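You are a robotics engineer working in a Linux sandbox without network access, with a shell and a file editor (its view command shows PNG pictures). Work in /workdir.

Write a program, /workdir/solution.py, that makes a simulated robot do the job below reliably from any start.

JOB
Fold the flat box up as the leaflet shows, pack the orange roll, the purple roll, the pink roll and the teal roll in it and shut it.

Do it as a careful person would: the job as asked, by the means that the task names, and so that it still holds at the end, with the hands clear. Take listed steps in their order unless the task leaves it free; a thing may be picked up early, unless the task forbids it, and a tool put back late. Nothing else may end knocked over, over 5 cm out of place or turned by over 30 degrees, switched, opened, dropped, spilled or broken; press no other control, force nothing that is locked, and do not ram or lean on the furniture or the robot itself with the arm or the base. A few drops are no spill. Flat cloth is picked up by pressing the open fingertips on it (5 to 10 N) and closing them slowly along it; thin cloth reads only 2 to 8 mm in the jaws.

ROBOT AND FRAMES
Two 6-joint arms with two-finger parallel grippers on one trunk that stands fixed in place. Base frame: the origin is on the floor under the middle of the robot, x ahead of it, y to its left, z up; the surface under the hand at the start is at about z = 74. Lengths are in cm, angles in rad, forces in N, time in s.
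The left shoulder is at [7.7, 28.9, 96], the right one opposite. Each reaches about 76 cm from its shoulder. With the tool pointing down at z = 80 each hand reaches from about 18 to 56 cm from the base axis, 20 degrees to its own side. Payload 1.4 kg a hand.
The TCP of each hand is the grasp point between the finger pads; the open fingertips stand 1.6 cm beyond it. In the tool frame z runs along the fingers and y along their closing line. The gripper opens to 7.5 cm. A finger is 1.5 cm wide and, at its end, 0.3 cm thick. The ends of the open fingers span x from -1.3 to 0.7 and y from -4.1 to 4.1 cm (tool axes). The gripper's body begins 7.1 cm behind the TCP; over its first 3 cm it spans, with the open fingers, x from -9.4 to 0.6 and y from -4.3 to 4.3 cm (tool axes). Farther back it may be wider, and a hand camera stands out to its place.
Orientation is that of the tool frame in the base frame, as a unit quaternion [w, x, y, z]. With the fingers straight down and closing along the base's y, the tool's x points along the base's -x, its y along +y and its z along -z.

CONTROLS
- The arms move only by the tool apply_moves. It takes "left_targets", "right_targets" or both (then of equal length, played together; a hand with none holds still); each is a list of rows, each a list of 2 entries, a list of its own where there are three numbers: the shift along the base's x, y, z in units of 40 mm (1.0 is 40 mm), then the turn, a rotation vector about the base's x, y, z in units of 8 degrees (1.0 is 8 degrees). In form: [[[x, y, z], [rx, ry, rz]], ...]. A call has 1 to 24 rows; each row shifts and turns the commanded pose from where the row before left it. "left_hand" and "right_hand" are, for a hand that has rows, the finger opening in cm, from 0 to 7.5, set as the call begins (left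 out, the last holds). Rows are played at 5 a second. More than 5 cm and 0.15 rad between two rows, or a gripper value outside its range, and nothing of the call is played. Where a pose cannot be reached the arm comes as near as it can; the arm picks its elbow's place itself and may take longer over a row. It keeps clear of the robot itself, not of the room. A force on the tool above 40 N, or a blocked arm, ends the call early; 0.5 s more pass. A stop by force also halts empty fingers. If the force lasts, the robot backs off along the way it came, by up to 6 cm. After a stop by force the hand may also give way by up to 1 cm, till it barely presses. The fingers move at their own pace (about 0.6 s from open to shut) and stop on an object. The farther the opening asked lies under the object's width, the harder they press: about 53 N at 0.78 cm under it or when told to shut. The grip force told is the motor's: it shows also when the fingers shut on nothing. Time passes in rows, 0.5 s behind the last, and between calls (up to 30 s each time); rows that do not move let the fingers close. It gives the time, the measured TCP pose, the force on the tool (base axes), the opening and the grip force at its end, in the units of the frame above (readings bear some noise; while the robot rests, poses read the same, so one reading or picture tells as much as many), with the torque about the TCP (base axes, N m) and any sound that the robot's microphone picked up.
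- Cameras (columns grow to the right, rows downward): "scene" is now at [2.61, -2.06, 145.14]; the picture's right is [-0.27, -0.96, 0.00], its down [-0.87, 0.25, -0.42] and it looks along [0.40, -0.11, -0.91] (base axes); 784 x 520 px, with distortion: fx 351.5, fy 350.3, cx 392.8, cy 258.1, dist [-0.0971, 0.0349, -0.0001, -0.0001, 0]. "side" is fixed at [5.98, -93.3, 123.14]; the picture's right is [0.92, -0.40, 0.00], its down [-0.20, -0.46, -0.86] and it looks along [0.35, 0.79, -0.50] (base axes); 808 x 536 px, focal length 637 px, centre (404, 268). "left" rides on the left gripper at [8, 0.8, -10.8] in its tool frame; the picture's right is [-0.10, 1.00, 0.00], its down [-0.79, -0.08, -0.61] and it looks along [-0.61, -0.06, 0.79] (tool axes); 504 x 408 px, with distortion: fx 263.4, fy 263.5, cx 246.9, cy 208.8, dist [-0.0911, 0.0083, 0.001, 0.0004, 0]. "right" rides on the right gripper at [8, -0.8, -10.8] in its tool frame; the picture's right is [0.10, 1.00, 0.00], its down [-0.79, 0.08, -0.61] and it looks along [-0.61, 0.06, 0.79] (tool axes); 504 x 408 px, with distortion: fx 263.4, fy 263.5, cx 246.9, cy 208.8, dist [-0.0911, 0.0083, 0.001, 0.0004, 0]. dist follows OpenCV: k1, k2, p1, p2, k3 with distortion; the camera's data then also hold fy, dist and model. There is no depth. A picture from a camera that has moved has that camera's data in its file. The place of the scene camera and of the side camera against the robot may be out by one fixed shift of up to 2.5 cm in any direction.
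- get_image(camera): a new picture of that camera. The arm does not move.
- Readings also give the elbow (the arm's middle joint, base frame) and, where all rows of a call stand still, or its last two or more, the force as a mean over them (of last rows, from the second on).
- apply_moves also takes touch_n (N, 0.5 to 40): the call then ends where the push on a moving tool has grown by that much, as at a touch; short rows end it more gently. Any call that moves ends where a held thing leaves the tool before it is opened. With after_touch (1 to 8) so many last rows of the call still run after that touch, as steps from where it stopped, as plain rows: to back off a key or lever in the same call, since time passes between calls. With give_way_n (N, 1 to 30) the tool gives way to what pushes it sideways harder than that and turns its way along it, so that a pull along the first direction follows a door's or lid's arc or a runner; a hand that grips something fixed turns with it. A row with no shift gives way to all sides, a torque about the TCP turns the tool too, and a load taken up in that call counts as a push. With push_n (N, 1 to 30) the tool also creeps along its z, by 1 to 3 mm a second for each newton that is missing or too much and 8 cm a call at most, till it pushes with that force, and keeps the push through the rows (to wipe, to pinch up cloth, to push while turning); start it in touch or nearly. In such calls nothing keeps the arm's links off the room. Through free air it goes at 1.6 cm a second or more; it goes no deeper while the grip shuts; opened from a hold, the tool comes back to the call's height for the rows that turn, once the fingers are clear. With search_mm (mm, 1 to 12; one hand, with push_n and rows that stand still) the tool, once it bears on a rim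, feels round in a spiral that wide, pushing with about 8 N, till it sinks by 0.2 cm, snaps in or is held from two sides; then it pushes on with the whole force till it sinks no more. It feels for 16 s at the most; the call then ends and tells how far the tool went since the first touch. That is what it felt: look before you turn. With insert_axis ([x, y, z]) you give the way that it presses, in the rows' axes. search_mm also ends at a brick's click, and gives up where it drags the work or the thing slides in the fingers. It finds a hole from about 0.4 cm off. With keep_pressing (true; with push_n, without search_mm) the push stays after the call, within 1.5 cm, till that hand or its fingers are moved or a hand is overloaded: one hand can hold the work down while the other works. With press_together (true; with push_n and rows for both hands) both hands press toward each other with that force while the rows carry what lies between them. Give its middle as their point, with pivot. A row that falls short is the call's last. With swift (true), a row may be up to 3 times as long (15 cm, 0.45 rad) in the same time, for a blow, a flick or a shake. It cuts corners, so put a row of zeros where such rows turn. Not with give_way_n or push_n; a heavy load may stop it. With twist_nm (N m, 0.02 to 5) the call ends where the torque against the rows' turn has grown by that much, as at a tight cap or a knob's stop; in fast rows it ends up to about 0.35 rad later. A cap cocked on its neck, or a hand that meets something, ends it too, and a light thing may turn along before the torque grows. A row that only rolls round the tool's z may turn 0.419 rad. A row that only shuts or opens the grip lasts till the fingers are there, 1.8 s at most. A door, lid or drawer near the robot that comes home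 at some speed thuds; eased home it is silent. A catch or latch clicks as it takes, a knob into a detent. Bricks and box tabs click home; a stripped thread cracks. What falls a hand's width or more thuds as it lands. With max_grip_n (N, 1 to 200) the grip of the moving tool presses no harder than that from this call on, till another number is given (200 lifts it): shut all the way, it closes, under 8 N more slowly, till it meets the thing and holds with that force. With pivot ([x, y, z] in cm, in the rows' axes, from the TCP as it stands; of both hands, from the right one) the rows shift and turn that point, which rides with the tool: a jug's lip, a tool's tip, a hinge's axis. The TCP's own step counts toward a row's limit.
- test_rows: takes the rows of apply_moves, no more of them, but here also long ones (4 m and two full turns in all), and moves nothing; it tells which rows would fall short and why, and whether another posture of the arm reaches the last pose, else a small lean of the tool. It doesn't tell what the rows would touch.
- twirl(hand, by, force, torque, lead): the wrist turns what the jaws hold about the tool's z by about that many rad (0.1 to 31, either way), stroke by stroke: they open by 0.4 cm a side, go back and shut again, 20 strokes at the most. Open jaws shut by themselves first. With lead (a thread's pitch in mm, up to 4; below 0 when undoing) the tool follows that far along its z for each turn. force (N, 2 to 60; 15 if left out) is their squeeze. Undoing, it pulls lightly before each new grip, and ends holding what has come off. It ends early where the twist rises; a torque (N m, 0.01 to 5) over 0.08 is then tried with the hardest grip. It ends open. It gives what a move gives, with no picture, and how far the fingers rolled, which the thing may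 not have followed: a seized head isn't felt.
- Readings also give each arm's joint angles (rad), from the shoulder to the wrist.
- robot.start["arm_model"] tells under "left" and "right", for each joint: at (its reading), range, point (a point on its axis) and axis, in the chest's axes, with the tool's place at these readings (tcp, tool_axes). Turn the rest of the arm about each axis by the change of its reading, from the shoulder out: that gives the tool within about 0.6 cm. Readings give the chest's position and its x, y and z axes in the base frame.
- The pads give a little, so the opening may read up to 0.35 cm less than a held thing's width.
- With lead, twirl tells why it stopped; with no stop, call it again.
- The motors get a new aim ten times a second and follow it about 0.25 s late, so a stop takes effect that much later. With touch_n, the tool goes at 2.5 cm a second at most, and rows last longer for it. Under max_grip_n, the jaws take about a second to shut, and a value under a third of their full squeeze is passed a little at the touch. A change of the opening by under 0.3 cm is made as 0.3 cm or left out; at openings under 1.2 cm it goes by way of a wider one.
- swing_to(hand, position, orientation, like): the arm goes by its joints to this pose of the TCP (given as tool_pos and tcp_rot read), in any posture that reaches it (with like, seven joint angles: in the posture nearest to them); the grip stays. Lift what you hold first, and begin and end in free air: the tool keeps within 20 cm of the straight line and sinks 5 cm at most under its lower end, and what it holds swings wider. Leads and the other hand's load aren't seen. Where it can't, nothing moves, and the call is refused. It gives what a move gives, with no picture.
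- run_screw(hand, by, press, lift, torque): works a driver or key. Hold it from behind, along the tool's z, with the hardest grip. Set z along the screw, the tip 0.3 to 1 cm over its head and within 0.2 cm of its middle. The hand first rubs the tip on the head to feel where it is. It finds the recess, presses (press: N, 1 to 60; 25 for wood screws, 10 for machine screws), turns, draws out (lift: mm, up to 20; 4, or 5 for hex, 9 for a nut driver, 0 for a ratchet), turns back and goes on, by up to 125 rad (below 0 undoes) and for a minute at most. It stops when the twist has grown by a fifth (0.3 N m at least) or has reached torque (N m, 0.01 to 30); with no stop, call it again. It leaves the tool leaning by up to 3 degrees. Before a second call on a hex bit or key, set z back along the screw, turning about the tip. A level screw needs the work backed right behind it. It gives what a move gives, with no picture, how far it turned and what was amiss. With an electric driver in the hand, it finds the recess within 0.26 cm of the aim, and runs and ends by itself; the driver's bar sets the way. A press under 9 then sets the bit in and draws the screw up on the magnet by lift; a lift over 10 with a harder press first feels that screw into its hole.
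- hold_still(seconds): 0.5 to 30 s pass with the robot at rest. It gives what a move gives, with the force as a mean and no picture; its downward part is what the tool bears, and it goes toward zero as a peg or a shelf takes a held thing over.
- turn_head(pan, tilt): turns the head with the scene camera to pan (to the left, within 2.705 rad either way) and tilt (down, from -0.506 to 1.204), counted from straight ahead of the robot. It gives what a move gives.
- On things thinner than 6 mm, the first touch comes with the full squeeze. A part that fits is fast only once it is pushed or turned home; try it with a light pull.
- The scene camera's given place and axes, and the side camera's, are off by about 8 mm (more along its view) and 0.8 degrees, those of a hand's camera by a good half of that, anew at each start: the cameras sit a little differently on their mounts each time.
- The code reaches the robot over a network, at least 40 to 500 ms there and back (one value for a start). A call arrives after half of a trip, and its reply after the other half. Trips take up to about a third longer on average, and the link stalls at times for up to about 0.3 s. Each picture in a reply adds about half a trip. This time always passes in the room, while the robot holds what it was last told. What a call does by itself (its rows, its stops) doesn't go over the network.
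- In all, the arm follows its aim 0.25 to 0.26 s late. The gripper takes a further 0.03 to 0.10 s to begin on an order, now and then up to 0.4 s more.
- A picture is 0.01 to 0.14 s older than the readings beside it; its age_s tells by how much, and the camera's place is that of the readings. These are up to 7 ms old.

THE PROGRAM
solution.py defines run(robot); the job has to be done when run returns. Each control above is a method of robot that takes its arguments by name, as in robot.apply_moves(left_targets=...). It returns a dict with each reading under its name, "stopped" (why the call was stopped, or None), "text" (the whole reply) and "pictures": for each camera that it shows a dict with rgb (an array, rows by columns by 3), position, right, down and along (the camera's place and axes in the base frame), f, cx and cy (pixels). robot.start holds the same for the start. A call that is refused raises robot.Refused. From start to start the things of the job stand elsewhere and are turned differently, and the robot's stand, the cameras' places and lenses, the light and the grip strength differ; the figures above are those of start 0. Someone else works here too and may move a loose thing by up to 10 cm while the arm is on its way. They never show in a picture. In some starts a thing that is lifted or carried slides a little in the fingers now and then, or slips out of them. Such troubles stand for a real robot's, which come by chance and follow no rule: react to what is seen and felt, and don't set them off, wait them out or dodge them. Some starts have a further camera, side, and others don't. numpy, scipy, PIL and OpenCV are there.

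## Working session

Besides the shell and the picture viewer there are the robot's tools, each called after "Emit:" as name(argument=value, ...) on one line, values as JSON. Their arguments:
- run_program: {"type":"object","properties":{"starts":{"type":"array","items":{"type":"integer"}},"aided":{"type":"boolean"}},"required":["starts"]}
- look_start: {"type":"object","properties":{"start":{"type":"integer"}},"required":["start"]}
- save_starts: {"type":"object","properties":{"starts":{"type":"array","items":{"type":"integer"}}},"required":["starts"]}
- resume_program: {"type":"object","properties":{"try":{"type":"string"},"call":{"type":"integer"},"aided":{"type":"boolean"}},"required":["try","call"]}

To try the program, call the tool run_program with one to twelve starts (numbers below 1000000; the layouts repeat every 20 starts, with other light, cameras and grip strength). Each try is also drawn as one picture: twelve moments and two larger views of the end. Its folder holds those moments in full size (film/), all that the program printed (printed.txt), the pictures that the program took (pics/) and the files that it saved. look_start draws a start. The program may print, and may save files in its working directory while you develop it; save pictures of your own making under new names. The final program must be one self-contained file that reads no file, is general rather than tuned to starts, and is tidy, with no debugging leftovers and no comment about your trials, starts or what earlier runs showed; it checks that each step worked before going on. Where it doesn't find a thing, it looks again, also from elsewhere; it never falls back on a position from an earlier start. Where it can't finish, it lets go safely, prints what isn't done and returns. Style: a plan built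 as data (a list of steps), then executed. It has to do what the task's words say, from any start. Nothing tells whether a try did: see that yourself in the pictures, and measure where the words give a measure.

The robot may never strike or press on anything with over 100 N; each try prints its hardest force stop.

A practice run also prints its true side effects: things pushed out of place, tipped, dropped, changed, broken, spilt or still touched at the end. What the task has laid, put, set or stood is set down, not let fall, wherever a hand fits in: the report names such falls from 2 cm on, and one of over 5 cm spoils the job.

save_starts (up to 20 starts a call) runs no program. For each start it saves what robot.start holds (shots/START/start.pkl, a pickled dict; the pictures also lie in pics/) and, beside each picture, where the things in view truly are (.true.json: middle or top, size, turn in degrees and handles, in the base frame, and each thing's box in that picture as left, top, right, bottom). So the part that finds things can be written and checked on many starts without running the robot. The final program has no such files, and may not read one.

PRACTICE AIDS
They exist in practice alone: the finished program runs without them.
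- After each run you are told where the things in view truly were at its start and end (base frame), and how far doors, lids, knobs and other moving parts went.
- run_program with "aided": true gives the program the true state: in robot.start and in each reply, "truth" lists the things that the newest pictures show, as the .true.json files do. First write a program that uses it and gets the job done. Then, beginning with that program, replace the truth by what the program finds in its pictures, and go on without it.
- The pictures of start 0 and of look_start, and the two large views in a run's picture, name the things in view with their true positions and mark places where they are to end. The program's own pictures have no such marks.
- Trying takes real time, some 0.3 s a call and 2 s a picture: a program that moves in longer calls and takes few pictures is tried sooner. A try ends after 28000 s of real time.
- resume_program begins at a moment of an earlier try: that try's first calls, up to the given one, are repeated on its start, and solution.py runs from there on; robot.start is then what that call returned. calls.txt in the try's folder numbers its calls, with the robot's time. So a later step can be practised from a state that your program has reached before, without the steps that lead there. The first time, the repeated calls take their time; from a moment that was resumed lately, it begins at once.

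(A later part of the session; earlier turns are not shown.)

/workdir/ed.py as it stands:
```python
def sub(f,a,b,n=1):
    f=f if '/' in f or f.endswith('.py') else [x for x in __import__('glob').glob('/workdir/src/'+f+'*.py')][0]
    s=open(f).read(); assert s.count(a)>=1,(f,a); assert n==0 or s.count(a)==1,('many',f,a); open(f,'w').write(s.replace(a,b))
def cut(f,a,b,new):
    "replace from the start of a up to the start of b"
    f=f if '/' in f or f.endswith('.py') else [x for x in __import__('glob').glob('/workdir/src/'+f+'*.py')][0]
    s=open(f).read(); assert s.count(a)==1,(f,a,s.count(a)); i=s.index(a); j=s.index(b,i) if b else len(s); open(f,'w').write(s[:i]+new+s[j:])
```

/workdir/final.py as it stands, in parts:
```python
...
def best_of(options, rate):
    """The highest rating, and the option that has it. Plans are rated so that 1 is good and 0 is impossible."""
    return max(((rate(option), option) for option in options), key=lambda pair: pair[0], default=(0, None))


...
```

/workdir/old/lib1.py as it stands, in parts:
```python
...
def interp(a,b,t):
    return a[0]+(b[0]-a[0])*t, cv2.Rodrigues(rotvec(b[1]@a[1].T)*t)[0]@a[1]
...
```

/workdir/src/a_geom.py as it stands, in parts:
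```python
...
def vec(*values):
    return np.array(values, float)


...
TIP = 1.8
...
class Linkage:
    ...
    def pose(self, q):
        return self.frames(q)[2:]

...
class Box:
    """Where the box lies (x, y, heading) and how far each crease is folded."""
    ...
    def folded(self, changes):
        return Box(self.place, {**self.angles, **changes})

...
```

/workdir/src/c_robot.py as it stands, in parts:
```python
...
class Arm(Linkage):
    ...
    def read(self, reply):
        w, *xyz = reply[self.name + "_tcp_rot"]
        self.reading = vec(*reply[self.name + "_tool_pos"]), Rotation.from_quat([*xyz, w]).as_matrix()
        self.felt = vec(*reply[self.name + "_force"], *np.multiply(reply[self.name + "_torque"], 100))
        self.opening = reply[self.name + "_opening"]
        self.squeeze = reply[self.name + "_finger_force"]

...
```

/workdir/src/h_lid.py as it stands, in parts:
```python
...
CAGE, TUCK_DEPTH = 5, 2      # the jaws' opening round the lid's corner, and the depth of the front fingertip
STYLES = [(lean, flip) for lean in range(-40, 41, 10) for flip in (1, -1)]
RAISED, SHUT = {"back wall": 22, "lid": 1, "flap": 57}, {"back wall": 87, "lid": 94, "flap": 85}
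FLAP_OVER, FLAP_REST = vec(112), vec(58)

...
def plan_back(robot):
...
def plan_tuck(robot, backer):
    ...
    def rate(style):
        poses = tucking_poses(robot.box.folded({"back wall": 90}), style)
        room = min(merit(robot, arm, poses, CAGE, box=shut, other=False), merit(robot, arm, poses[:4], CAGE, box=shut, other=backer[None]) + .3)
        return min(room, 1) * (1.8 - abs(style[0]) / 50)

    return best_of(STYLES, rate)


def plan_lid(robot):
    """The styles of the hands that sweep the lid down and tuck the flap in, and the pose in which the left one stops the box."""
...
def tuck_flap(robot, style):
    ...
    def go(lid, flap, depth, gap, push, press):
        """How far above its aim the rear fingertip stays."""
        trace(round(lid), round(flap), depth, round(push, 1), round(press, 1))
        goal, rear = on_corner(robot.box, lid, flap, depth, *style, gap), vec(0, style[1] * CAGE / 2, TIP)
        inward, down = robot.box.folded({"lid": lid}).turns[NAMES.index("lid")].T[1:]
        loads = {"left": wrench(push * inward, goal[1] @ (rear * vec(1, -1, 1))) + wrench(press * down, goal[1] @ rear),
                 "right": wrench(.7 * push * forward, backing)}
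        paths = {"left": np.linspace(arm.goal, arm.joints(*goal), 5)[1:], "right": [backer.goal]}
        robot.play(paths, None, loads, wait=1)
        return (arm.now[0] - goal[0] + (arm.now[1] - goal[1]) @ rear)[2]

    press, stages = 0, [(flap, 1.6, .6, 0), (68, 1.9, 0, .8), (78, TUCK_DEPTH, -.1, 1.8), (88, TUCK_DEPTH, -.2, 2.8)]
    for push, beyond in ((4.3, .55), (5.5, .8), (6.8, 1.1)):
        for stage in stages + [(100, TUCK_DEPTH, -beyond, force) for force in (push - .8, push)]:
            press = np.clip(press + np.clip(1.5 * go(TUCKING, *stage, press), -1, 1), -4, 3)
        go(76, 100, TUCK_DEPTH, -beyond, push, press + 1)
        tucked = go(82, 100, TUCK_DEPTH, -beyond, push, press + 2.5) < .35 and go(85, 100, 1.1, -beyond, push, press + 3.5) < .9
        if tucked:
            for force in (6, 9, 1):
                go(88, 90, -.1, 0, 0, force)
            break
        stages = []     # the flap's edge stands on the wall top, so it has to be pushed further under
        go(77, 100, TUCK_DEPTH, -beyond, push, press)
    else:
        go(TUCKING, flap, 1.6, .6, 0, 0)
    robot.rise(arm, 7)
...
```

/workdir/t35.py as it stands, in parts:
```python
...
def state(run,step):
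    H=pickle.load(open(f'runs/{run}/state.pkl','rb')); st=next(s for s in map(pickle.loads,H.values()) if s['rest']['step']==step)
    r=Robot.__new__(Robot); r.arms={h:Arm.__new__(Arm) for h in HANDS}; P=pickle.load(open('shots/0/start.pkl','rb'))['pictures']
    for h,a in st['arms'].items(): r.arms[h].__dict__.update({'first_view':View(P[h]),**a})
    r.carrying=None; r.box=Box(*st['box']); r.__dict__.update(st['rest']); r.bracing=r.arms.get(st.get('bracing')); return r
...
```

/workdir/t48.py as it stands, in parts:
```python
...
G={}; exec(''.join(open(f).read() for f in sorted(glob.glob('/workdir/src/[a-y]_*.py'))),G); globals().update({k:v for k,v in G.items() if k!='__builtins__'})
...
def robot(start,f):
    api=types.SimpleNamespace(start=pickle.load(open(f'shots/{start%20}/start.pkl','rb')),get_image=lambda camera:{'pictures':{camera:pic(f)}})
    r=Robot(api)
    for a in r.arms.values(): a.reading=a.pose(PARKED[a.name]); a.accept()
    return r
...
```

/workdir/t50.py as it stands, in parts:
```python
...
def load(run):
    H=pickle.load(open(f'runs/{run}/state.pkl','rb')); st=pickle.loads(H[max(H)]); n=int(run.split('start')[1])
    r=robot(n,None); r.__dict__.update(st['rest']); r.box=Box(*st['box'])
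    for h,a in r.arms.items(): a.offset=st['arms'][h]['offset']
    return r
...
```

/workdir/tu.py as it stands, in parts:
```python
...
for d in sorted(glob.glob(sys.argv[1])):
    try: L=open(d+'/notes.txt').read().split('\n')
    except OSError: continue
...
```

```bash
cd /workdir && cat src/e_roll.py; grep -n "def steer" -A42 src/*.py | cut -d- -f3- | head -70
```

```text
# ---------------------------------------------------------------- folding a panel off the table

SLIDES = 62              # above this slant between a panel and a pad, its edge slides
PRESS, INWARD = 22, 3    # how the thumb bears on the card, N
OVERTURNING = vec(-5, -17)      # the same, while it pushes a steep panel over
PINCHED = 14             # from this angle on, an edge is high enough to be pinched
CREASE_YIELD = 1.25      # N cm for each cm of crease
CREASE_LENGTH = {name: 3.5 if "ear" in name else 15 if "wing" in name else 14.4 if name == "flap" else 16 for name in NAMES}
WIDTH = {"far side": 3.92, "near side": 3.92, "front wall": 3.89, "wall top": .68, "inner wall": 3.71,
         "back wall": 3.92, "lid": 16.27, "flap": 3.1, "far wing": 3.1, "near wing": 3.1}


def springs_back_to(angle):
    return np.maximum(.6 * (angle - 13), 0)


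def crease_torque(name, angle, rest):
    return CREASE_YIELD * CREASE_LENGTH[name] * np.clip((angle - rest) / (15 + rest / 1.5), -1, 1)


def heading(degrees):
    return vec(cos(degrees), sin(degrees))


def cross(a, b):
    return a[0] * b[1] - a[1] * b[0]


class Section:
    """A hand in a cut across a chain of panels. Points are (out, up) from the first crease, which lies on the table."""

    def __init__(self, robot, arm, chain, along, lean, flip):
        self.robot, self.arm, self.chain = robot, arm, chain
        self.along, self.lean, self.flip = along, lean, flip
        self.widths = np.array([WIDTH[name] for name in chain])
        self.aim()

    def aim(self):
        middle, self.axis = self.robot.box.crease(self.chain[0])
        self.axis = unit(self.axis * [1, 1, 0])
        self.middle, self.out = middle + self.axis * self.along, np.cross(UP, self.axis)
        self.rests = np.array([self.robot.box.angles[name] for name in self.chain])

    def point(self, out, up):
        return self.middle + self.out * out + UP * up

    def pose(self, point, roll, side=0, back=0):
        """The hand with its fingertips' line through point, which lies side cm outward of the jaws' middle."""
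        R = tool(self.out, roll, self.lean, self.flip)
        corner = .55 * np.sign(self.lean * self.flip)
        return placed(self.point(*(point + back * heading(roll + 90))), R, (corner, self.flip * side, TIP))

    def thumbed(self, roll, opening, thumb, back=0):
        return self.pose(thumb, roll, -opening / 2, back)

    def bear(self, roll, opening, thumb, force, twist=0, **options):
        """Roll the hand about the thumb, which exerts a force on the card."""
        goal = self.thumbed(roll, opening, thumb)
        self.robot.move(self.arm, goal, load=self.load(goal, thumb, force, twist), **options)

    def load(self, pose, point, force, twist=0):
        """A force (out, up) at a point, and a torque that folds."""
        return wrench(self.out * force[0] + UP * force[1], self.point(*point) - pose[0]) + np.r_[0, 0, 0, self.axis * twist]

    def bent(self, total):
        """The creases' angles with the last panel at this angle: they share alike until the first one yields."""
        shares = np.full(len(self.chain), min((total - self.rests.sum()) / len(self.chain), 14.0))
        return self.rests + np.r_[total - self.rests.sum() - shares[1:].sum(), shares[1:]]

    def left_by(self, total):
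        """The angles that the creases keep once the last panel has been at this angle."""
        return np.maximum(self.rests, springs_back_to(self.bent(total)))

    def corners(self, angles):
        slopes = np.cumsum(angles)
        return np.cumsum(np.c_[np.r_[0, self.widths * cos(slopes)], np.r_[0, self.widths * sin(slopes)]], 0)

    def edge(self, angles):
        """The outer rim of the last panel's edge."""
        return self.corners(angles)[-1] + HALF * heading(sum(angles) - 90)

    def total_at(self, height):
        """The last panel's angle when its edge is at this height."""
        totals = np.arange(0, 91, 5.)
        return np.interp(height, [self.edge(self.bent(total))[1] for total in totals], totals)

    def grip(self, total, inset, depth, steepest=90):
        """The roll, the opening and the thumb's place that hold the panel at an angle; None if there are none.

        The thumb stands inset from the crease. The edge sticks depth up the other pad until the panel slants
        enough to let it slide.
        """
        roll, way, deep = 0, heading(total), np.interp(total, (115, 140), (.38, .28)) * self.widths.sum()

        def roll_for(depth):
            roll = np.degrees(np.arctan2(*edge[::-1]) - np.arcsin(min(1, depth / np.linalg.norm(edge))))
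            return roll if total - roll < 90 else np.degrees(np.arctan2(*(edge - depth * way)[::-1]))

        for _ in range(2):
            thumb = vec(-inset, HALF + .28 * sin(np.clip(roll, 0, steepest)))
            edge = self.edge(self.bent(total)) - thumb
            roll = roll_for(np.interp(total - roll_for(depth), (SLIDES, SLIDES + 25), (depth, deep)))
        locked, roll = roll > steepest > total - SLIDES, min(roll, steepest)
        opening = edge @ heading(roll) if total - roll < 90 else cross(edge, way) / sin(total - roll)
        return None if locked or opening < 1.3 or edge @ heading(roll) < .45 else (roll, opening, thumb)

    def pinch(self, angles, roll, depth, back=0):
        """With the edge depth up the outer pad and the inner fingertip on the panel: the pose and the opening."""
        slant = min(sum(angles) - roll, 90)
        opening = (depth * cos(slant) + 2 * HALF) / sin(slant)
        return self.pose(self.edge(angles), roll, opening / 2, back - depth), opening

    def bending(self, pose, angles, press):
        """The load that bends the creases while it keeps the first one on the table."""
        return self.load(pose, (0, 0), (0, -press), crease_torque(self.chain[0], angles[0], self.rests[0]))

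    def room(self, poses, opening, press=5, also=()):
        """For each pose how well the arm takes it; negative if it does not."""
        q = joints_of(self.arm, poses)
        touching = [PANELS[self.chain[0]][0]] + family(self.chain[0]) + list(also)
        room = np.minimum(self.arm.margin(q) * 10 - .5, 3 * (self.middle[0] - self.robot.brink))
        reached = room > 0
        if reached.any():
            room[reached] = np.minimum(room[reached], self.robot.clearance(self.arm, q[reached], opening, None, touching, False, press) - .3)
        return room


def sections(robot, chain, leans=range(-30, 31, 10)):
    return [Section(robot, arm, chain, along, lean, flip)
            for arm in robot.arms.values() for along in (0, -1.5, 1.5, -3, 3) for lean in leans for flip in (1, -1)]


def first_grip(cut):
    """How far behind the crease the thumb can stand, and how far up the other pad the edge then lies."""
    width, rest = cut.widths.sum(), cut.rests.sum()
    share, opening = (.38, WIDE - .5) if rest < 50 else (.6, 6.6)
    depth = np.clip(cut.edge(cut.rests)[1], 0, share * width)
    return next(d for d in np.arange(width + 1.5, 0, -.05) if cut.grip(rest, d, depth)[1] < opening), depth


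def over_thumb(cut, roll, opening, thumb, height):
    """The hand above its place; at a raised panel it keeps further out, so that the outer finger clears the edge."""
    return lifted(cut.thumbed(roll, opening, thumb + vec(min(cut.edge(cut.rests)[1] / 2, 1, -thumb[0] / 3), 0)), height)


def plan_thumb(robot, chain):
    """The hand and its place that fold a chain best. A panel that lies nearly flat only rises with an upright hand."""
    flat = sum(robot.box.angles[name] for name in chain) < 9
    cuts = sections(robot, chain, (0,) if flat else (0, -10, 10, -20, 20))
    inset, depth = first_grip(cuts[0])
    first, opening, thumb = cuts[0].grip(cuts[0].rests.sum(), inset, depth)
    rolls = np.r_[first, np.arange(38, first, -5.)[::-1]]

    def rate(cut):
        poses = [over_thumb(cut, first, opening, thumb, 7)] + [cut.thumbed(roll, opening, thumb) for roll in rolls]
        rooms = np.minimum.accumulate(cut.room(poses, WIDE, PRESS))[1:]
        cut.steepest, room = rolls[rooms > 0].max(initial=0), rooms[rolls >= 20][0]
        if room <= 0:
            return 0
        if cut.rests.sum() < 40:
            strain = max(cut.arm.lead(cut.arm.joints(*poses[1]), wrench(-PRESS * UP)) - 8.3, 0)
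        else:
            rolled = cut.thumbed(min(27, cut.steepest), opening, thumb)
            strain = max(cut.arm.lead(cut.arm.joints(*rolled), cut.load(rolled, thumb, OVERTURNING)) - 10, 0) / 2
        return max(.05, min(room, 1.5) / 4 + cut.steepest / 45 - abs(cut.lean) / 150 - abs(cut.along) / 70 - strain / 3)

    return best_of(cuts, rate)


def plant_thumb(robot, chain, press=PRESS, inset=np.inf):
    """Press one finger on the card, at most inset behind a crease, with the other on the table at the panel's edge."""
    cut = planned(robot, plan_thumb, chain)
    arm, (farthest, depth) = cut.arm, first_grip(cut)
    inset = min(inset, farthest)
    roll, opening, thumb = cut.grip(cut.rests.sum(), inset, depth)
    roll, wide = roll - 1, min(opening + (1.3 if cut.rests.sum() < 2 else .6), WIDE)
    note("thumb", chain, arm.name, cut.along, cut.lean, cut.flip, cut.steepest, f"rest {cut.rests.sum():.0f} inset {inset:.1f} depth {depth:.1f}")
    robot.make_way(arm, [over_thumb(cut, roll, wide, thumb, 7), cut.thumbed(cut.steepest, opening, thumb)])
    robot.travel(arm, over_thumb(cut, roll, wide, thumb, 7), WIDE)
    robot.look(arm.name)
    cut.aim()
    if depth > 1:
        robot.move(arm, over_thumb(cut, roll, wide, thumb, 4.5), step=1, wait=1)
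        robot.settle(arm, .35, 2)
    robot.move(arm, over_thumb(cut, roll, wide, thumb, 1.4), lifted(cut.thumbed(roll, wide, thumb), 1.2), step=1, grip=wide, wait=1)
    robot.settle(arm, .25)
    cut.middle += UP * robot.land(arm, cut.thumbed(roll, wide, thumb))
    cut.bear(roll, opening, thumb, (0, -2), grip=opening - .2, squeeze=20, wait=3)
    for share in (.5, 1):
        cut.bear(roll, opening, thumb, share * vec(-INWARD, -press), wait=3)
    return cut, inset, depth


def lift_thumb(robot, cut, inset, roll, reached, opening):
    for press in (.5 * PRESS, 1):
        cut.bear(np.clip(roll, 8, 25), opening, vec(-inset, 2 * HALF), (0, -press), swing=7, grip=opening, squeeze=20, wait=2)
    robot.rise(cut.arm)
    robot.box = robot.box.folded(dict(zip(cut.chain, cut.left_by(reached))))


def fold(robot, chain, squeeze, inset):
    """With the thumb planted, the other finger carries a panel's edge up by friction, until one of them slips."""
    press, squash = max(PRESS, squeeze + 3), .012 * squeeze
    cut, inset, depth = plant_thumb(robot, chain, press, inset)
    arm, reached = cut.arm, cut.rests.sum()
    roll, opening, thumb = cut.grip(reached, inset, depth)
    robot.move(arm, load=arm.load, grip=opening - 2.5, squeeze=squeeze, wait=4)
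    T0(cut, roll, squeeze)
    inset += np.clip(arm.opening + squash - opening, -.8, .3)
    for total in np.arange(reached + 7, 85, 7):
        grip = cut.grip(total, max(inset, .1), depth, cut.steepest)
        if not grip or cut.left_by(reached).sum() > PINCHED + 5:
            break
        roll, opening, thumb = grip
        try:
            cut.bear(roll, opening, thumb, (-INWARD, -press if roll < 10 else -PRESS), 25, swing=4.5)
        except Stopped:
            break
        slipped = max(opening - squash - arm.opening, 0) / cos(roll)
        T1(cut, roll, total, slipped)
        if arm.squeeze < 1.2 or slipped > 1:
            break
        reached = max(reached, min(total, cut.total_at(2 * HALF + arm.opening * sin(roll))))
        inset -= slipped
        cut.middle -= cut.out * slipped
    if cut.rests.sum() >= 2:       # a raised edge always gains a little
        reached = max(reached, next(total for total in range(90) if cut.left_by(total).sum() > cut.rests.sum() + 1.4))
    lift_thumb(robot, cut, inset, roll, reached, arm.opening + .6)
    T2(cut, reached)


def flatten(robot, chain, most):
    """Push a steep panel over to the angle most: with the thumb planted, the other fingertip pushes its face."""
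    cut, inset, depth = plant_thumb(robot, chain, -OVERTURNING[1])
    arm, reached, roll = cut.arm, cut.rests.sum(), 0
    for total in np.linspace(reached, most, 9)[1:]:
        grip = cut.grip(total, inset, depth, cut.steepest)
        if not grip:
            break
        roll, opening, thumb = grip
        try:
            force = np.interp(total, (115, 140), (-2, OVERTURNING[0])), OVERTURNING[1]
            twist = np.interp(total, (125, 150), (10, -15))
            cut.bear(roll, opening, thumb, force, twist, swing=4.5, grip=opening - .25, squeeze=20, wait=1)
        except Stopped:
            break
        trace(f"total {total:.0f} roll {roll:.0f} opening {opening:.2f} wider {arm.opening + .25 - opening:.2f} inset {inset:.2f}")
        reached = total
    lift_thumb(robot, cut, inset, roll, reached, WIDE)
    return arm


def take_edge(robot, cut, roll, depth, closed, press):
    """Straddle a raised edge and shut the jaws on it, while the panel rises to the angles closed."""
    arm = cut.arm
    robot.travel(arm, cut.pinch(cut.rests, roll, depth, depth + 5)[0], 6)
    robot.look(arm.name)
    cut.aim()
    pose, opening = cut.pinch(cut.rests, roll, depth)
    robot.move(arm, cut.pinch(cut.rests, roll, depth, depth + 1)[0], step=1, grip=opening + 1.2, wait=1)
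    robot.settle(arm, .25)
    if cut.edge(cut.rests)[1] - depth * cos(roll) < .4:
        cut.middle += UP * robot.land(arm, pose)
    else:
        robot.move(arm, pose, step=.4, wait=2)
    for share in (1 / 3, 2 / 3, 1):
        cut.middle += UP * .1
        angles = cut.rests + (closed - cut.rests) * share
        pose, opening = cut.pinch(angles, roll, depth)
        robot.move(arm, pose, load=cut.bending(pose, angles, press), grip=opening * (opening > 1.2), squeeze=200, step=.6, wait=2)
    if not arm.pinches():
        if cut.rests.sum() < 40:
            robot.box = robot.box.folded(dict.fromkeys(cut.chain, 2 / len(cut.chain)))
        raise Failed(f"the fingers missed the {cut.chain[-1]}")


def steer(robot, cut, start, end, depth, press, wait=0):
    """Bend a pinched panel's chain from one set of angles toward another, as far as the arm reaches. Returns the angles reached."""
    def pose(angles):
        return cut.pinch(angles, sum(angles) - 90, depth)[0]

    count = max(1, int(np.ceil(max(np.abs(np.cumsum(end - start)).max() / 20, np.linalg.norm(cut.edge(end) - cut.edge(start)) / 5))))
    stages = [angles for angles in np.linspace(start, end, 4 * count + 1)[1:] if cut.arm.margin(cut.arm.joints(*pose(angles)), 0) > 0]
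    for i in range(0, len(stages), 4):
        start = stages[i:i + 4][-1]
        robot.move(cut.arm, *map(pose, stages[i:i + 4]), swing=9, step=3, load=cut.bending(pose(start), start, press),
                   wait=wait * (i + 4 >= len(stages)))
        cut.rests = np.maximum(cut.rests, springs_back_to(start))
    return start


def pinch_depth(cut, roll):
    """How far up the outer pad a raised edge can be taken."""
    return min(2.2, (cut.edge(cut.rests)[1] + HALF) / cos(roll), (cut.widths[-1] - .6) * sin(cut.rests.sum() - roll))


def plan_curl(robot, chain):
    rolls = np.arange(-25, 76, 5.)

    def rate(cut):
        turning = cut.room([cut.pinch(cut.bent(90 + roll), roll, 2)[0] for roll in rolls], 1)
        entering = cut.room([cut.pinch(cut.rests, roll, pinch_depth(cut, roll), back)[0] for roll in rolls[:6] for back in (0, 6)], 6)
        starts = np.flatnonzero(np.minimum(turning[:6], entering.reshape(-1, 2).min(1)) > 0)
        if not len(starts):
            return 0
        first = starts[np.abs(rolls[starts] - np.clip(cut.rests.sum() - 40, -25, 0)).argmin()]
        cut.rolls = rolls[first], rolls[first + np.argmax(np.r_[turning[first:], -1] < 0) - 1]
        return (cut.rolls[1] - .4 * max(cut.rolls[0] - cut.rests.sum() + 40, 0) - abs(cut.lean) / 6 - abs(cut.along) / 3) / 35

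    return best_of(sections(robot, chain), rate)


def curl(robot, chain):
    """Pinch a raised panel and turn it over, so that it springs back to a steep angle."""
    cut = planned(robot, plan_curl, chain)
    arm, (first, last), press = cut.arm, cut.rolls, 5
    depth = pinch_depth(cut, first)
    note("curl", chain, arm.name, cut.along, cut.lean, cut.flip, first, last, round(depth, 1))
    closed, over = cut.bent(90 + first), cut.bent(90 + last)
    robot.make_way(arm, [cut.pinch(cut.bent(90 + roll), roll, depth, back)[0] for roll in (first, last / 2, last) for back in (0, 7)])
    take_edge(robot, cut, first, depth, closed, press)
    over = steer(robot, cut, closed, over, depth, press, wait=2)
    eased = steer(robot, cut, over, cut.bent(max(cut.rests.sum(), 90 + first)), depth, 1, wait=1)
    robot.move(arm, grip=3, wait=3)
    robot.move(arm, cut.pinch(eased, sum(eased) - 90, depth, depth + 4)[0], step=1.2, grip=4)
    robot.box = robot.box.folded(dict(zip(chain, cut.rests)))
    return arm
src/e_roll.py:279:def steer(robot, cut, start, end, depth, press, wait=0):
    """Bend a pinched panel's chain from one set of angles toward another, as far as the arm reaches. Returns the angles reached."""
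    def pose(angles):
        return cut.pinch(angles, sum(angles) - 90, depth)[0]

    count = max(1, int(np.ceil(max(np.abs(np.cumsum(end - start)).max() / 20, np.linalg.norm(cut.edge(end) - cut.edge(start)) / 5))))
    stages = [angles for angles in np.linspace(start, end, 4 * count + 1)[1:] if cut.arm.margin(cut.arm.joints(*pose(angles)), 0) > 0]
    for i in range(0, len(stages), 4):
        start = stages[i:i + 4][-1]
        robot.move(cut.arm, *map(pose, stages[i:i + 4]), swing=9, step=3, load=cut.bending(pose(start), start, press),
                   wait=wait * (i + 4 >= len(stages)))
        cut.rests = np.maximum(cut.rests, springs_back_to(start))
    return start


def pinch_depth(cut, roll):
    """How far up the outer pad a raised edge can be taken."""
    return min(2.2, (cut.edge(cut.rests)[1] + HALF) / cos(roll), (cut.widths[-1] - .6) * sin(cut.rests.sum() - roll))


def plan_curl(robot, chain):
    rolls = np.arange(-25, 76, 5.)

    def rate(cut):
        turning = cut.room([cut.pinch(cut.bent(90 + roll), roll, 2)[0] for roll in rolls], 1)
        entering = cut.room([cut.pinch(cut.rests, roll, pinch_depth(cut, roll), back)[0] for roll in rolls[:6] for back in (0, 6)], 6)
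        starts = np.flatnonzero(np.minimum(turning[:6], entering.reshape(-1, 2).min(1)) > 0)
        if not len(starts):
            return 0
        first = starts[np.abs(rolls[starts] - np.clip(cut.rests.sum() - 40, -25, 0)).argmin()]
        cut.rolls = rolls[first], rolls[first + np.argmax(np.r_[turning[first:], -1] < 0) - 1]
        return (cut.rolls[1] - .4 * max(cut.rolls[0] - cut.rests.sum() + 40, 0) - abs(cut.lean) / 6 - abs(cut.along) / 3) / 35

    return best_of(sections(robot, chain), rate)


def curl(robot, chain):
    """Pinch a raised panel and turn it over, so that it springs back to a steep angle."""
    cut = planned(robot, plan_curl, chain)
    arm, (first, last), press = cut.arm, cut.rolls, 5
    depth = pinch_depth(cut, first)
    note("curl", chain, arm.name, cut.along, cut.lean, cut.flip, first, last, round(depth, 1))
    closed, over = cut.bent(90 + first), cut.bent(90 + last)
```

```bash
cd /workdir && export OMP_NUM_THREADS=1 OPENBLAS_NUM_THREADS=1 && cat t48.py | head -30; nproc; python3 - <<'EOF'
from ed import *
sub('h_lid','''        return min(room, 1) * (1.8 - abs(style[0]) / 50)

    return best_of(STYLES, rate)


def plan_lid''','''        return min(room, 1) * np.interp(abs(style[0]), (0, 20, 30, 40), (1.8, 1.4, .5, .3))     # a slanting finger slips off the flap

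    return best_of(STYLES, rate)


def plan_lid''')
sub('h_lid','''        """How far above its aim the rear fingertip stays."""''','''        """How far above its aim the rear fingertip stays; a hand that is held off forward has the flap outside."""''')
sub('h_lid','''        press = np.clip(press''' if 0 else '''        tucked = go(82, 100, TUCK_DEPTH, -beyond, push, press + 2.5) < .35 and go(85, 100, 1.1, -beyond, push, press + 3.5) < .9
''','''        tucked = (go(82, 100, TUCK_DEPTH, -beyond, push, press + 2.5) < .35 and not held_off()
                  and go(85, 100, 1.1, -beyond, push, press + 3.5) < .9)
''')
sub('h_lid','''        """How far above its aim the rear fingertip stays; a hand that is held off forward has the flap outside."""''','''        """How far above its aim the rear fingertip stays."""''')
sub('h_lid','''    press, stages = 0, [(flap, 1.6''','''    def held_off():
        """Whether the front fingertip stays so far forward that the flap must be outside the box."""
        p, R = arm.pose(arm.goal)
        return (arm.tip - p - TIP * R[:, 2]) @ forward > 1.3

    press, stages = 0, [(flap, 1.6''')
EOF
sed -n '/^def tuck_flap/,/^def shut_lid/p' src/h_lid.py
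```

```text
import json,sys,pickle,glob,re,types,numpy as np
from PIL import Image
from t43 import pictures
G={}; exec(''.join(open(f).read() for f in sorted(glob.glob('/workdir/src/[a-y]_*.py'))),G); globals().update({k:v for k,v in G.items() if k!='__builtins__'})
G.update(trace=lambda *a:0,note=lambda *a:0,check=lambda *a:0,looked=lambda r,c,f,t:print('  fit',f.agree,f.count,[round(x[0]) for x in t]))
def pic(f): j=json.load(open(f[:-3]+'json')); j['rgb']=np.array(Image.open(f).convert('RGB')); return j
def robot(start,f):
    api=types.SimpleNamespace(start=pickle.load(open(f'shots/{start%20}/start.pkl','rb')),get_image=lambda camera:{'pictures':{camera:pic(f)}})
    r=Robot(api)
    for a in r.arms.values(): a.reading=a.pose(PARKED[a.name]); a.accept()
    return r
if __name__=='__main__':
    P=pictures('121_start117')
    for k in P:
        if 0: j=pic(P[k]); print(k,np.round(j['position'],1),np.round(j['along'],2))
    for k in (184,186,188,190):
        r=robot(117,P[k]); r.box=Box((38,-19,0)).folded({'far side':70}); v=r.view('scene'); print(k,find_box(v,r.box).place)
        try: see_box(r,v); print(r.box.place)
        except Failed as e: print(e)
    P=pictures('121_start118')
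    for k in (1170,1178,1188,1234):
        r=robot(118,P[k]); r.arms['left'].opening=5.2; r.carrying=r.arms['left'],None; r.box=Box((38.2,-13.1,-2),{**{n:90 for n in NAMES[1:]},**RAISED}); v=r.view('left'); print(k,len(card_edges(v,r.box)[0]))
        try: r.look('left',view=v); print(r.box.place)
        except Failed as e: print(e)
1
def tuck_flap(robot, style):
    """The left hand pushes the flap under the lid and lowers it in behind the inner wall, while the right one backs the box."""
    backer, arm = robot.arms["right"], robot.arms["left"]
    flap, forward = np.clip(robot.box.angles["flap"], 40, 58), robot.box.R[:, 1]
    robot.move(arm, lifted(on_corner(robot.box, max(robot.box.angles["lid"], AJAR - 3), flap, 2.3, *style, .6), .5), step=.8, wait=1)
    robot.settle(arm, .35, 2)
    backing = backer.pose(backer.goal)[1] @ vec(0, 0, TIP) - forward * WIDE / 2

    def go(lid, flap, depth, gap, push, press):
        """How far above its aim the rear fingertip stays."""
        trace(round(lid), round(flap), depth, round(push, 1), round(press, 1))
        goal, rear = on_corner(robot.box, lid, flap, depth, *style, gap), vec(0, style[1] * CAGE / 2, TIP)
        inward, down = robot.box.folded({"lid": lid}).turns[NAMES.index("lid")].T[1:]
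        loads = {"left": wrench(push * inward, goal[1] @ (rear * vec(1, -1, 1))) + wrench(press * down, goal[1] @ rear),
                 "right": wrench(.7 * push * forward, backing)}
        paths = {"left": np.linspace(arm.goal, arm.joints(*goal), 5)[1:], "right": [backer.goal]}
        robot.play(paths, None, loads, wait=1)
        return (arm.now[0] - goal[0] + (arm.now[1] - goal[1]) @ rear)[2]

    def held_off():
        """Whether the front fingertip stays so far forward that the flap must be outside the box."""
        p, R = arm.pose(arm.goal)
        return (arm.tip - p - TIP * R[:, 2]) @ forward > 1.3

    press, stages = 0, [(flap, 1.6, .6, 0), (68, 1.9, 0, .8), (78, TUCK_DEPTH, -.1, 1.8), (88, TUCK_DEPTH, -.2, 2.8)]
    for push, beyond in ((4.3, .55), (5.5, .8), (6.8, 1.1)):
        for stage in stages + [(100, TUCK_DEPTH, -beyond, force) for force in (push - .8, push)]:
            press = np.clip(press + np.clip(1.5 * go(TUCKING, *stage, press), -1, 1), -4, 3)
        go(76, 100, TUCK_DEPTH, -beyond, push, press + 1)
        tucked = (go(82, 100, TUCK_DEPTH, -beyond, push, press + 2.5) < .35 and not held_off()
                  and go(85, 100, 1.1, -beyond, push, press + 3.5) < .9)
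        if tucked:
            for force in (6, 9, 1):
                go(88, 90, -.1, 0, 0, force)
            break
        stages = []     # the flap's edge stands on the wall top, so it has to be pushed further under
        go(77, 100, TUCK_DEPTH, -beyond, push, press)
    else:
        go(TUCKING, flap, 1.6, .6, 0, 0)
    robot.rise(arm, 7)
    robot.box = robot.box.folded({"lid": 88, "flap": 86} if tucked else {"lid": TUCKING, "flap": flap})
    return tucked


def shut_lid(robot):
```

```bash
cd /workdir && export OMP_NUM_THREADS=1 OPENBLAS_NUM_THREADS=1 && grep -H -E "^(room|back|shut|tow|slide)|tuck \(" runs/122_*/notes.txt | grep -E "plan_back|back |shut \(|plan_lid|tow" | sed 's/runs\/122_start//; s/\/notes.txt//' | cut -c1-130 | awk -F: '{c[$1]++; if (c[$1]<=3) print}'; cat > t53.py <<'EOF'
from t50 import *
def before_back(run):
    H=pickle.load(open(f'runs/{run}/state.pkl','rb')); n=int(run.split('start')[1]); pick=None
    for t in sorted(H):
        st=pickle.loads(H[t])
        if st['box'] and st['box'][1]['near wing']>70 and st['box'][1]['back wall']<10 and st['box'][1]['flap']<5: pick=st; break
    if not pick: return None
    r=robot(n,None); r.__dict__.update(pick['rest']); r.box=Box(*pick['box']); r.bracing=None
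    for h,a in r.arms.items(): a.offset=pick['arms'][h]['offset']
    return r
if __name__=='__main__':
  for d in sorted(glob.glob('runs/122_*'))[:12]:
    run=d[5:]; r=before_back(run)
    if not r: continue
    t=time.time(); out=[run,r.box.place.round(0)]
    for over in (112,120):
        G['FLAP_OVER']=vec(over); im=copy.copy(r); im.box=r.box.folded({'flap':17}); k,p=plan_back(im); out+=[over,round(k,2),p and (p[0].lean,p[0].along,p[1])]
    im.box=r.box.folded(RAISED); k,p=plan_lid(im); out+=['lid',round(k,2),p and p[:2]]
    print(*out,f'{time.time()-t:.0f}s',flush=True)
EOF
time python3 t53.py
```

```text
120:back right 0 20 -1 63 1.1
120:tow [ 38.4 -13.3  -6.9] [ 34.5 -12.   -5. ] right 0
120:shut (0, 1) [-3.   9.5  2.6] [ 0.2 -0.6 -0.7]
122:back right 0 20 -1 63 1.0
122:tow [ 40.8 -10.6  -0.3] [ 37.5 -12.   -5. ] left 0
122:shut (0, 1) [3.  9.5 2.6] [ 0.  -0.7 -0.7]
124:back right 0 20 -1 63 1.0
124:tow [ 38.6 -11.4  -1.9] [ 37.5 -14.  -10. ] right 0
124:shut (0, 1) [3.  9.5 2.6] [ 0.3 -0.6 -0.7]
127:back right -1.5 20 -1 63 1.1
127:tow [ 38. -12.  -6.] [ 34.5 -14.   -5. ] left 0
127:tow [ 35.  -13.4  -4.7] [ 39. -12.  -5.] right 0
128:back right 0 20 -1 63 1.2
128:tow [ 40.  -16.7  -6.4] [ 37.5 -18.    0. ] right 0
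128:tow [ 37.4 -18.7  -1.7] [ 34.5 -18.  -10. ] right 0
129:back right 0 20 -1 63 0.9
129:tow [ 41.5 -12.1   2.4] [ 37.5 -12.   -5. ] right 0
129:shut (0, 1) [0.  9.5 2.6] [ 0.  -0.7 -0.7]
131:back right 1.5 10 -1 63 0.9
131:tow [ 39.4 -13.8  -0.6] [ 37.5 -16.  -10. ] right 0
131:shut (0, 1) [0.  9.5 2.6] [ 0.2 -0.6 -0.7]
134:back right 0 20 -1 56 0.9
134:tow [ 37.4 -13.5  -5.9] [ 34.5 -14.    0. ] right 0
134:shut (0, 1) [-3.   9.5  2.6] [-0.  -0.7 -0.7]
137:back right -1.5 30 -1 63 1.2
137:tow [ 39.5 -11.6  -7.2] [ 37.5 -14.    0. ] right 0
137:shut (-10, 1) [-3.   9.5  2.6] [-0.  -0.7 -0.7]
138:back right -1.5 30 -1 63 1.1
138:tow [ 38.6 -11.8  -2.6] [ 34.5 -14.   -5. ] left 0
138:tow [ 34.8 -13.1  -4. ] [ 39. -14.  -5.] right 0
139:back right 0 20 -1 63 1.0
139:tow [42.3 -7.7 21. ] [ 37.5 -12.   -5. ] left 0
139:shut (0, 1) [-3.   9.5  2.6] [ 0.1 -0.7 -0.7]
122_start120 [ 39. -15.  -7.] 112 1.4 (20, 0, 63) 120 1.4 (20, 0, 63) lid 1.4 ((0, 1), (20, -1)) 4s
122_start122 [ 41. -12.  -1.] 112 1.4 (20, 0, 63) 120 1.4 (20, 0, 63) lid 1.5 ((-10, 1), (10, -1)) 4s
122_start124 [ 38. -12.  -0.] 112 1.4 (20, 0, 63) 120 1.4 (20, 0, 63) lid 1.5 ((-10, 1), (10, -1)) 5s
122_start127 [ 38. -12.  -5.] 112 1.4 (20, -1.5, 63) 120 1.4 (20, -1.5, 63) lid 1.6 ((0, 1), (10, -1)) 5s
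122_start128 [ 40. -17.  -6.] 112 1.4 (20, 0, 63) 120 1.4 (20, 0, 63) lid 0.51 ((-10, 1), (20, -1)) 4s
122_start129 [ 40. -12.   4.] 112 1.4 (20, 0, 63) 120 1.4 (20, 0, 63) lid 1.5 ((-10, 1), (10, -1)) 4s
122_start131 [ 39. -16.  -1.] 112 1.4 (10, 0, 63) 120 1.4 (10, 0, 63) lid 1.28 ((-10, 1), (20, -1)) 4s
122_start134 [ 38. -14.  -6.] 112 1.4 (20, 0, 63) 120 1.4 (20, 0, 63) lid 1.6 ((0, 1), (10, -1)) 4s
122_start137 [ 39. -12.  -7.] 112 1.4 (30, -1.5, 63) 120 1.4 (30, -1.5, 63) lid 1.6 ((0, 1), (10, -1)) 4s
122_start138 [ 38. -12.  -2.] 112 1.4 (20, 0, 63) 120 1.4 (20, 0, 63) lid 1.5 ((-10, 1), (10, -1)) 5s
122_start139 [42. -8. 20.] 112 1.4 (20, 1.5, 63) 120 1.4 (20, 1.5, 63) lid 1.2 ((-30, 1), (0, -1)) 4s
real	0m49.620s
user	0m49.009s
sys	0m0.163s
```

```bash
cd /workdir && export OMP_NUM_THREADS=1 OPENBLAS_NUM_THREADS=1 && python3 - <<'EOF'
from ed import *
sub('h_lid','"lid": 1, "flap": 57}','"lid": 1, "flap": 61}')
sub('h_lid','vec(112), vec(58)','vec(120), vec(58)')
EOF
cat > t54.py <<'EOF'
import glob,re
rows=[]
for d in sorted(glob.glob('runs/1[012]?_*')):
    try: L=open(d+'/log.txt').read().split('\n')
    except OSError: continue
    T={}; cur=None; B=None; mine=[]
    for l in L:
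        if l.startswith('# raise'): cur=[d[5:].replace('start',''),l.split()[3:],dict(T),B]
        if cur and (l.startswith('# roll') or 'FAILED' in l): mine.append(cur+[dict(T),'F' if 'FAILED' in l else '',0]); cur=None
        if 'FAILED' in l and mine and re.search('tabs|inner wall|front wall',l): mine[-1][-1]+=1
        if '|' in l and not l.startswith('#'):
            for k,v in re.findall(r' (fw|wt|iw)(-?\d+)',l.split('|')[1]): T[k]=int(v)
            m=re.search(r' B(\S+)',l.split('|')[1]); B=m.group(1) if m else B
    rows+=mine
for r in sorted(rows,key=lambda r:r[4].get('wt',0)):
    f=lambda T:'/'.join(str(T.get(k,0)) for k in ('fw','wt','iw'))
    print(r[0],*r[1],f(r[2]),'>',f(r[4]),r[3],r[5],'fails',r[6])
EOF
python3 t54.py
```

```text
110_8 0 -30 1 30 2.2 42/1/70 > 32/-1/60 37.6,-20.4,-25.0  fails 2
110_8 -3 -20 1 30 2.2 34/1/70 > 24/0/61 36.9,-19.1,-24.0  fails 4
110_8 -1.5 -30 1 25 1.3 -1/0/21 > 30/1/46 39.3,-23.6,-32.0  fails 1
122_124 -1.5 -20 1 30 1.2 0/2/-1 > 0/2/-1 37.8,-15.5,-13.0 F fails 1
122_133 0 -30 1 30 2.2 52/0/74 > 50/2/74 33.8,-18.2,-6.0 F fails 5
122_133 0 -30 1 25 2.2 18/7/50 > 26/6/43 32.6,-20.3,-12.0  fails 1
122_133 0 -30 1 20 1.3 0/8/28 > 18/7/50 34.2,-25.6,-33.0  fails 0
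112_27 -1.5 -30 1 25 1.3 -1/10/0 > 0/9/-2 39.0,-21.8,-11.0 F fails 1
109_11 3 -30 1 15 1.2 0/23/1 > 38/23/6 33.9,-23.6,-25.0  fails 0
109_4 -3 -20 1 30 1.2 0/18/4 > 33/30/9 38.4,-15.2,-11.0  fails 0
116_98 -3 -30 1 30 1.2 0/16/0 > 36/31/10 38.2,-20.3,-6.0  fails 0
106_11 1.5 -30 1 20 1.0 0/10/-1 > 32/35/8 32.8,-23.5,-26.0  fails 1
109_14 1.5 -30 1 20 1.3 0/29/1 > 34/36/3 37.5,-21.1,-16.0  fails 0
116_89 -1.5 -30 1 25 1.2 0/23/0 > 32/36/6 40.4,-18.3,-3.0  fails 0
122_129 -1.5 -30 1 30 1.2 0/24/0 > 34/36/7 40.9,-17.3,-8.0  fails 0
110_9 -1.5 -30 1 25 1.2 0/26/1 > 39/37/2 39.2,-19.3,-6.0 F fails 0
113_45 -3 -30 1 30 1.3 0/28/1 > 36/37/4 37.1,-21.9,-13.0  fails 0
114_72 -1.5 -30 1 30 1.3 0/21/7 > 32/37/8 36.9,-20.9,-17.0  fails 0
112_28 0 -30 1 15 1.2 0/16/2 > 23/38/8 39.5,-23.9,-27.0  fails 0
112_32 0 -30 1 25 1.2 0/24/4 > 28/38/8 38.1,-20.8,-12.0  fails 0
114_68 -1.5 -30 1 25 1.2 0/27/1 > 36/38/3 39.8,-24.1,-36.0  fails 0
114_75 3 -30 1 20 1.2 0/25/1 > 31/38/4 38.8,-20.0,-16.0  fails 0
114_62 -1.5 -30 1 30 1.2 0/20/0 > 31/39/7 41.2,-17.7,-6.0  fails 0
109_12 0 -30 1 25 1.2 -1/22/2 > 23/40/8 35.7,-20.7,-14.0  fails 0
110_1 -1.5 -10 1 15 1.3 -1/22/1 > 27/40/5 32.2,-19.3,-12.0 F fails 0
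116_93 0 -30 1 15 1.2 0/16/3 > 22/40/9 34.7,-26.4,-30.0 F fails 0
110_15 0 -30 1 30 2.2 16/53/41 > 14/41/31 38.4,-18.8,-20.0  fails 1
112_35 3 -30 1 25 1.2 0/21/-1 > 28/42/4 36.6,-20.3,-21.0  fails 0
122_131 -3 -20 1 15 1.3 0/24/1 > 24/42/4 34.3,-23.9,-22.0  fails 0
114_77 -1.5 -20 1 20 1.3 -1/19/-1 > 21/43/7 35.0,-19.8,-4.0  fails 0
122_122 0 -30 1 30 1.6 0/16/2 > 23/43/10 41.1,-17.3,-8.0  fails 1
109_6 1.5 -30 1 20 1.2 0/19/0 > 25/44/4 38.3,-20.7,-17.0  fails 0
109_2 0 -20 1 30 1.6 -1/17/0 > 23/45/6 39.5,-14.4,-13.0  fails 1
110_15 1.5 -30 1 25 1.3 0/24/0 > 25/45/4 37.2,-20.4,-16.0  fails 5
110_0 3 -30 1 20 1.3 0/26/1 > 24/46/3 34.9,-20.5,-13.0  fails 0
113_41 -1.5 -20 1 20 1.4 0/28/0 > 24/46/0 34.2,-20.1,-10.0  fails 0
114_63 -1.5 -30 1 25 1.2 -1/23/2 > 19/46/5 40.8,-19.2,-3.0  fails 0
113_48 0 -30 1 20 1.2 -1/19/-1 > 20/47/5 38.7,-23.6,-31.0  fails 0
112_34 0 -30 1 25 1.4 -1/22/-1 > 26/48/1 37.4,-21.2,-14.0  fails 1
113_52 1.5 -30 1 25 1.2 0/18/-1 > 20/48/5 35.4,-20.6,-12.0  fails 1
114_74 0 -30 1 25 1.3 0/28/1 > 23/48/3 35.2,-21.6,-15.0  fails 0
109_8 -3 -30 1 30 1.3 0/18/-1 > 27/49/4 39.4,-23.9,-38.0  fails 0
110_15 0 -30 1 30 2.2 14/49/39 > 14/49/39 39.0,-18.4,-19.0 F fails 0
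112_24 -1.5 -20 1 30 1.2 0/15/-1 > 19/49/10 37.8,-15.5,-13.0  fails 0
122_127 -1.5 -20 1 30 1.2 -1/19/-1 > 24/49/6 38.0,-15.3,-12.0  fails 0
113_40 1.5 -30 1 25 1.2 0/24/1 > 19/50/5 38.2,-20.3,-26.0  fails 0
116_86 1.5 -30 1 25 1.2 -1/22/2 > 22/50/6 36.9,-20.5,-17.0  fails 1
116_92 0 -30 1 25 1.6 -1/16/-1 > 16/50/8 36.0,-20.4,-13.0  fails 0
106_14 3 -30 1 20 1.0 -1/13/0 > 23/51/2 37.0,-20.0,-16.0  fails 0
114_61 0 -30 1 25 1.3 0/32/1 > 23/51/0 33.8,-21.3,-16.0  fails 0
116_84 0 -20 1 30 1.3 0/20/2 > 22/51/5 37.3,-15.0,-11.0  fails 0
122_137 0 -30 1 25 1.2 0/22/10 > 18/51/10 34.4,-22.1,-16.0  fails 0
122_138 0 -20 1 30 1.2 0/19/10 > 18/51/11 36.6,-15.8,-13.0  fails 1
112_23 -1.5 -20 1 30 1.2 0/24/1 > 20/52/5 39.4,-15.6,-14.0  fails 0
113_55 -1.5 -30 1 25 1.3 0/26/1 > 18/52/6 38.1,-21.4,-17.0  fails 5
113_57 0 -30 1 25 1.8 0/22/2 > 20/52/4 34.1,-20.5,-5.0  fails 0
116_87 -1.5 -20 1 30 1.2 0/18/-1 > 20/52/6 38.0,-15.1,-13.0  fails 1
116_90 0 -30 1 30 1.3 2/30/1 > 20/52/4 37.5,-19.1,-12.0  fails 0
122_120 1.5 -30 1 25 1.2 0/24/2 > 18/52/6 37.5,-20.8,-24.0  fails 0
112_39 0 -30 1 30 1.3 0/21/0 > 18/53/7 35.1,-20.8,-17.0  fails 0
114_76 1.5 -30 1 25 1.2 0/22/0 > 17/53/6 38.4,-21.5,-21.0  fails 0
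122_124 -3 -20 1 30 1.7 0/23/4 > 20/53/5 36.7,-17.7,-12.0  fails 1
110_6 -3 -30 1 30 1.2 0/30/1 > 22/54/5 36.0,-20.7,-16.0  fails 0
112_30 1.5 -30 1 30 1.3 -1/23/1 > 18/54/6 37.1,-17.6,-14.0  fails 0
112_31 0 -30 1 25 1.6 0/16/-1 > 20/54/0 35.3,-23.7,-26.0  fails 0
113_43 -1.5 -20 1 30 1.2 0/23/6 > 17/54/8 39.1,-15.4,-13.0  fails 0
116_89 -1.5 -20 1 30 2.2 32/36/6 > 18/54/6 38.1,-14.4,-11.0  fails 0
116_91 0 -30 1 20 1.2 0/25/1 > 18/54/2 35.4,-24.0,-28.0  fails 0
116_98 0 -20 1 30 2.2 28/33/10 > 8/54/12 36.8,-15.9,-12.0  fails 0
116_98 -1.5 -20 1 30 2.2 9/58/11 > 14/54/10 39.8,-15.3,-10.0  fails 0
110_16 1.5 -30 1 25 1.2 -1/21/-1 > 17/55/3 38.5,-20.7,-25.0  fails 0
110_9 0 -20 1 30 2.2 38/37/2 > 21/55/2 37.2,-14.3,-12.0  fails 0
112_22 -1.5 -20 1 30 1.3 0/27/1 > 19/55/6 38.9,-15.1,-12.0  fails 0
113_46 1.5 -30 1 25 1.3 0/26/1 > 18/55/7 36.7,-20.4,-18.0  fails 0
113_58 0 -30 1 30 1.3 0/24/1 > 18/55/7 37.2,-19.1,-10.0  fails 0
122_128 0 -30 1 25 1.3 0/18/0 > 18/55/7 36.2,-23.5,-37.0  fails 0
122_134 -1.5 -30 1 30 1.3 0/29/1 > 20/55/4 36.8,-21.3,-23.0  fails 0
112_27 -3 -20 1 30 1.3 1/29/1 > 21/56/0 38.3,-16.6,-13.0  fails 0
114_68 0 -30 1 30 2.2 36/38/3 > 18/56/4 38.2,-22.0,-31.0  fails 0
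116_80 1.5 -30 1 25 1.4 0/20/-1 > 19/56/0 37.3,-20.5,-25.0  fails 0
116_94 0 -30 1 25 1.2 0/20/2 > 19/56/4 35.5,-22.4,-18.0  fails 0
109_9 -1.5 -20 1 30 1.2 0/25/1 > 16/57/1 37.2,-14.0,-11.0  fails 0
112_33 -3 -30 1 30 1.3 0/28/0 > 19/57/2 36.5,-26.1,-41.0  fails 0
113_56 -3 -30 1 30 1.2 0/20/-1 > 18/57/7 38.1,-22.1,-21.0  fails 2
116_98 0 -20 1 30 2.2 8/54/12 > 4/57/12 37.9,-15.8,-11.0  fails 0
122_139 1.5 -30 1 25 1.2 0/24/1 > 18/57/4 35.5,-21.0,-15.0  fails 0
110_3 -1.5 -20 1 30 1.3 0/19/1 > 8/58/7 39.0,-15.3,-13.0  fails 7
113_49 -3 -30 1 30 1.4 0/20/-1 > 20/58/0 38.1,-16.8,-2.0  fails 0
116_98 -1.5 -20 1 30 2.2 4/57/12 > 9/58/11 39.5,-15.7,-11.0 F fails 1
116_99 -1.5 -30 1 30 1.2 -1/19/1 > 17/59/6 37.0,-21.4,-20.0  fails 0
116_99 -1.5 -30 1 30 2.2 17/59/6 > 19/60/2 36.7,-20.8,-19.0  fails 0
110_5 -1.5 -20 1 30 1.3 -1/15/-1 > 17/61/1 37.6,-17.3,-17.0  fails 0
114_65 -1.5 -20 1 30 1.3 1/29/1 > 18/63/1 38.0,-15.8,-13.0  fails 7
```

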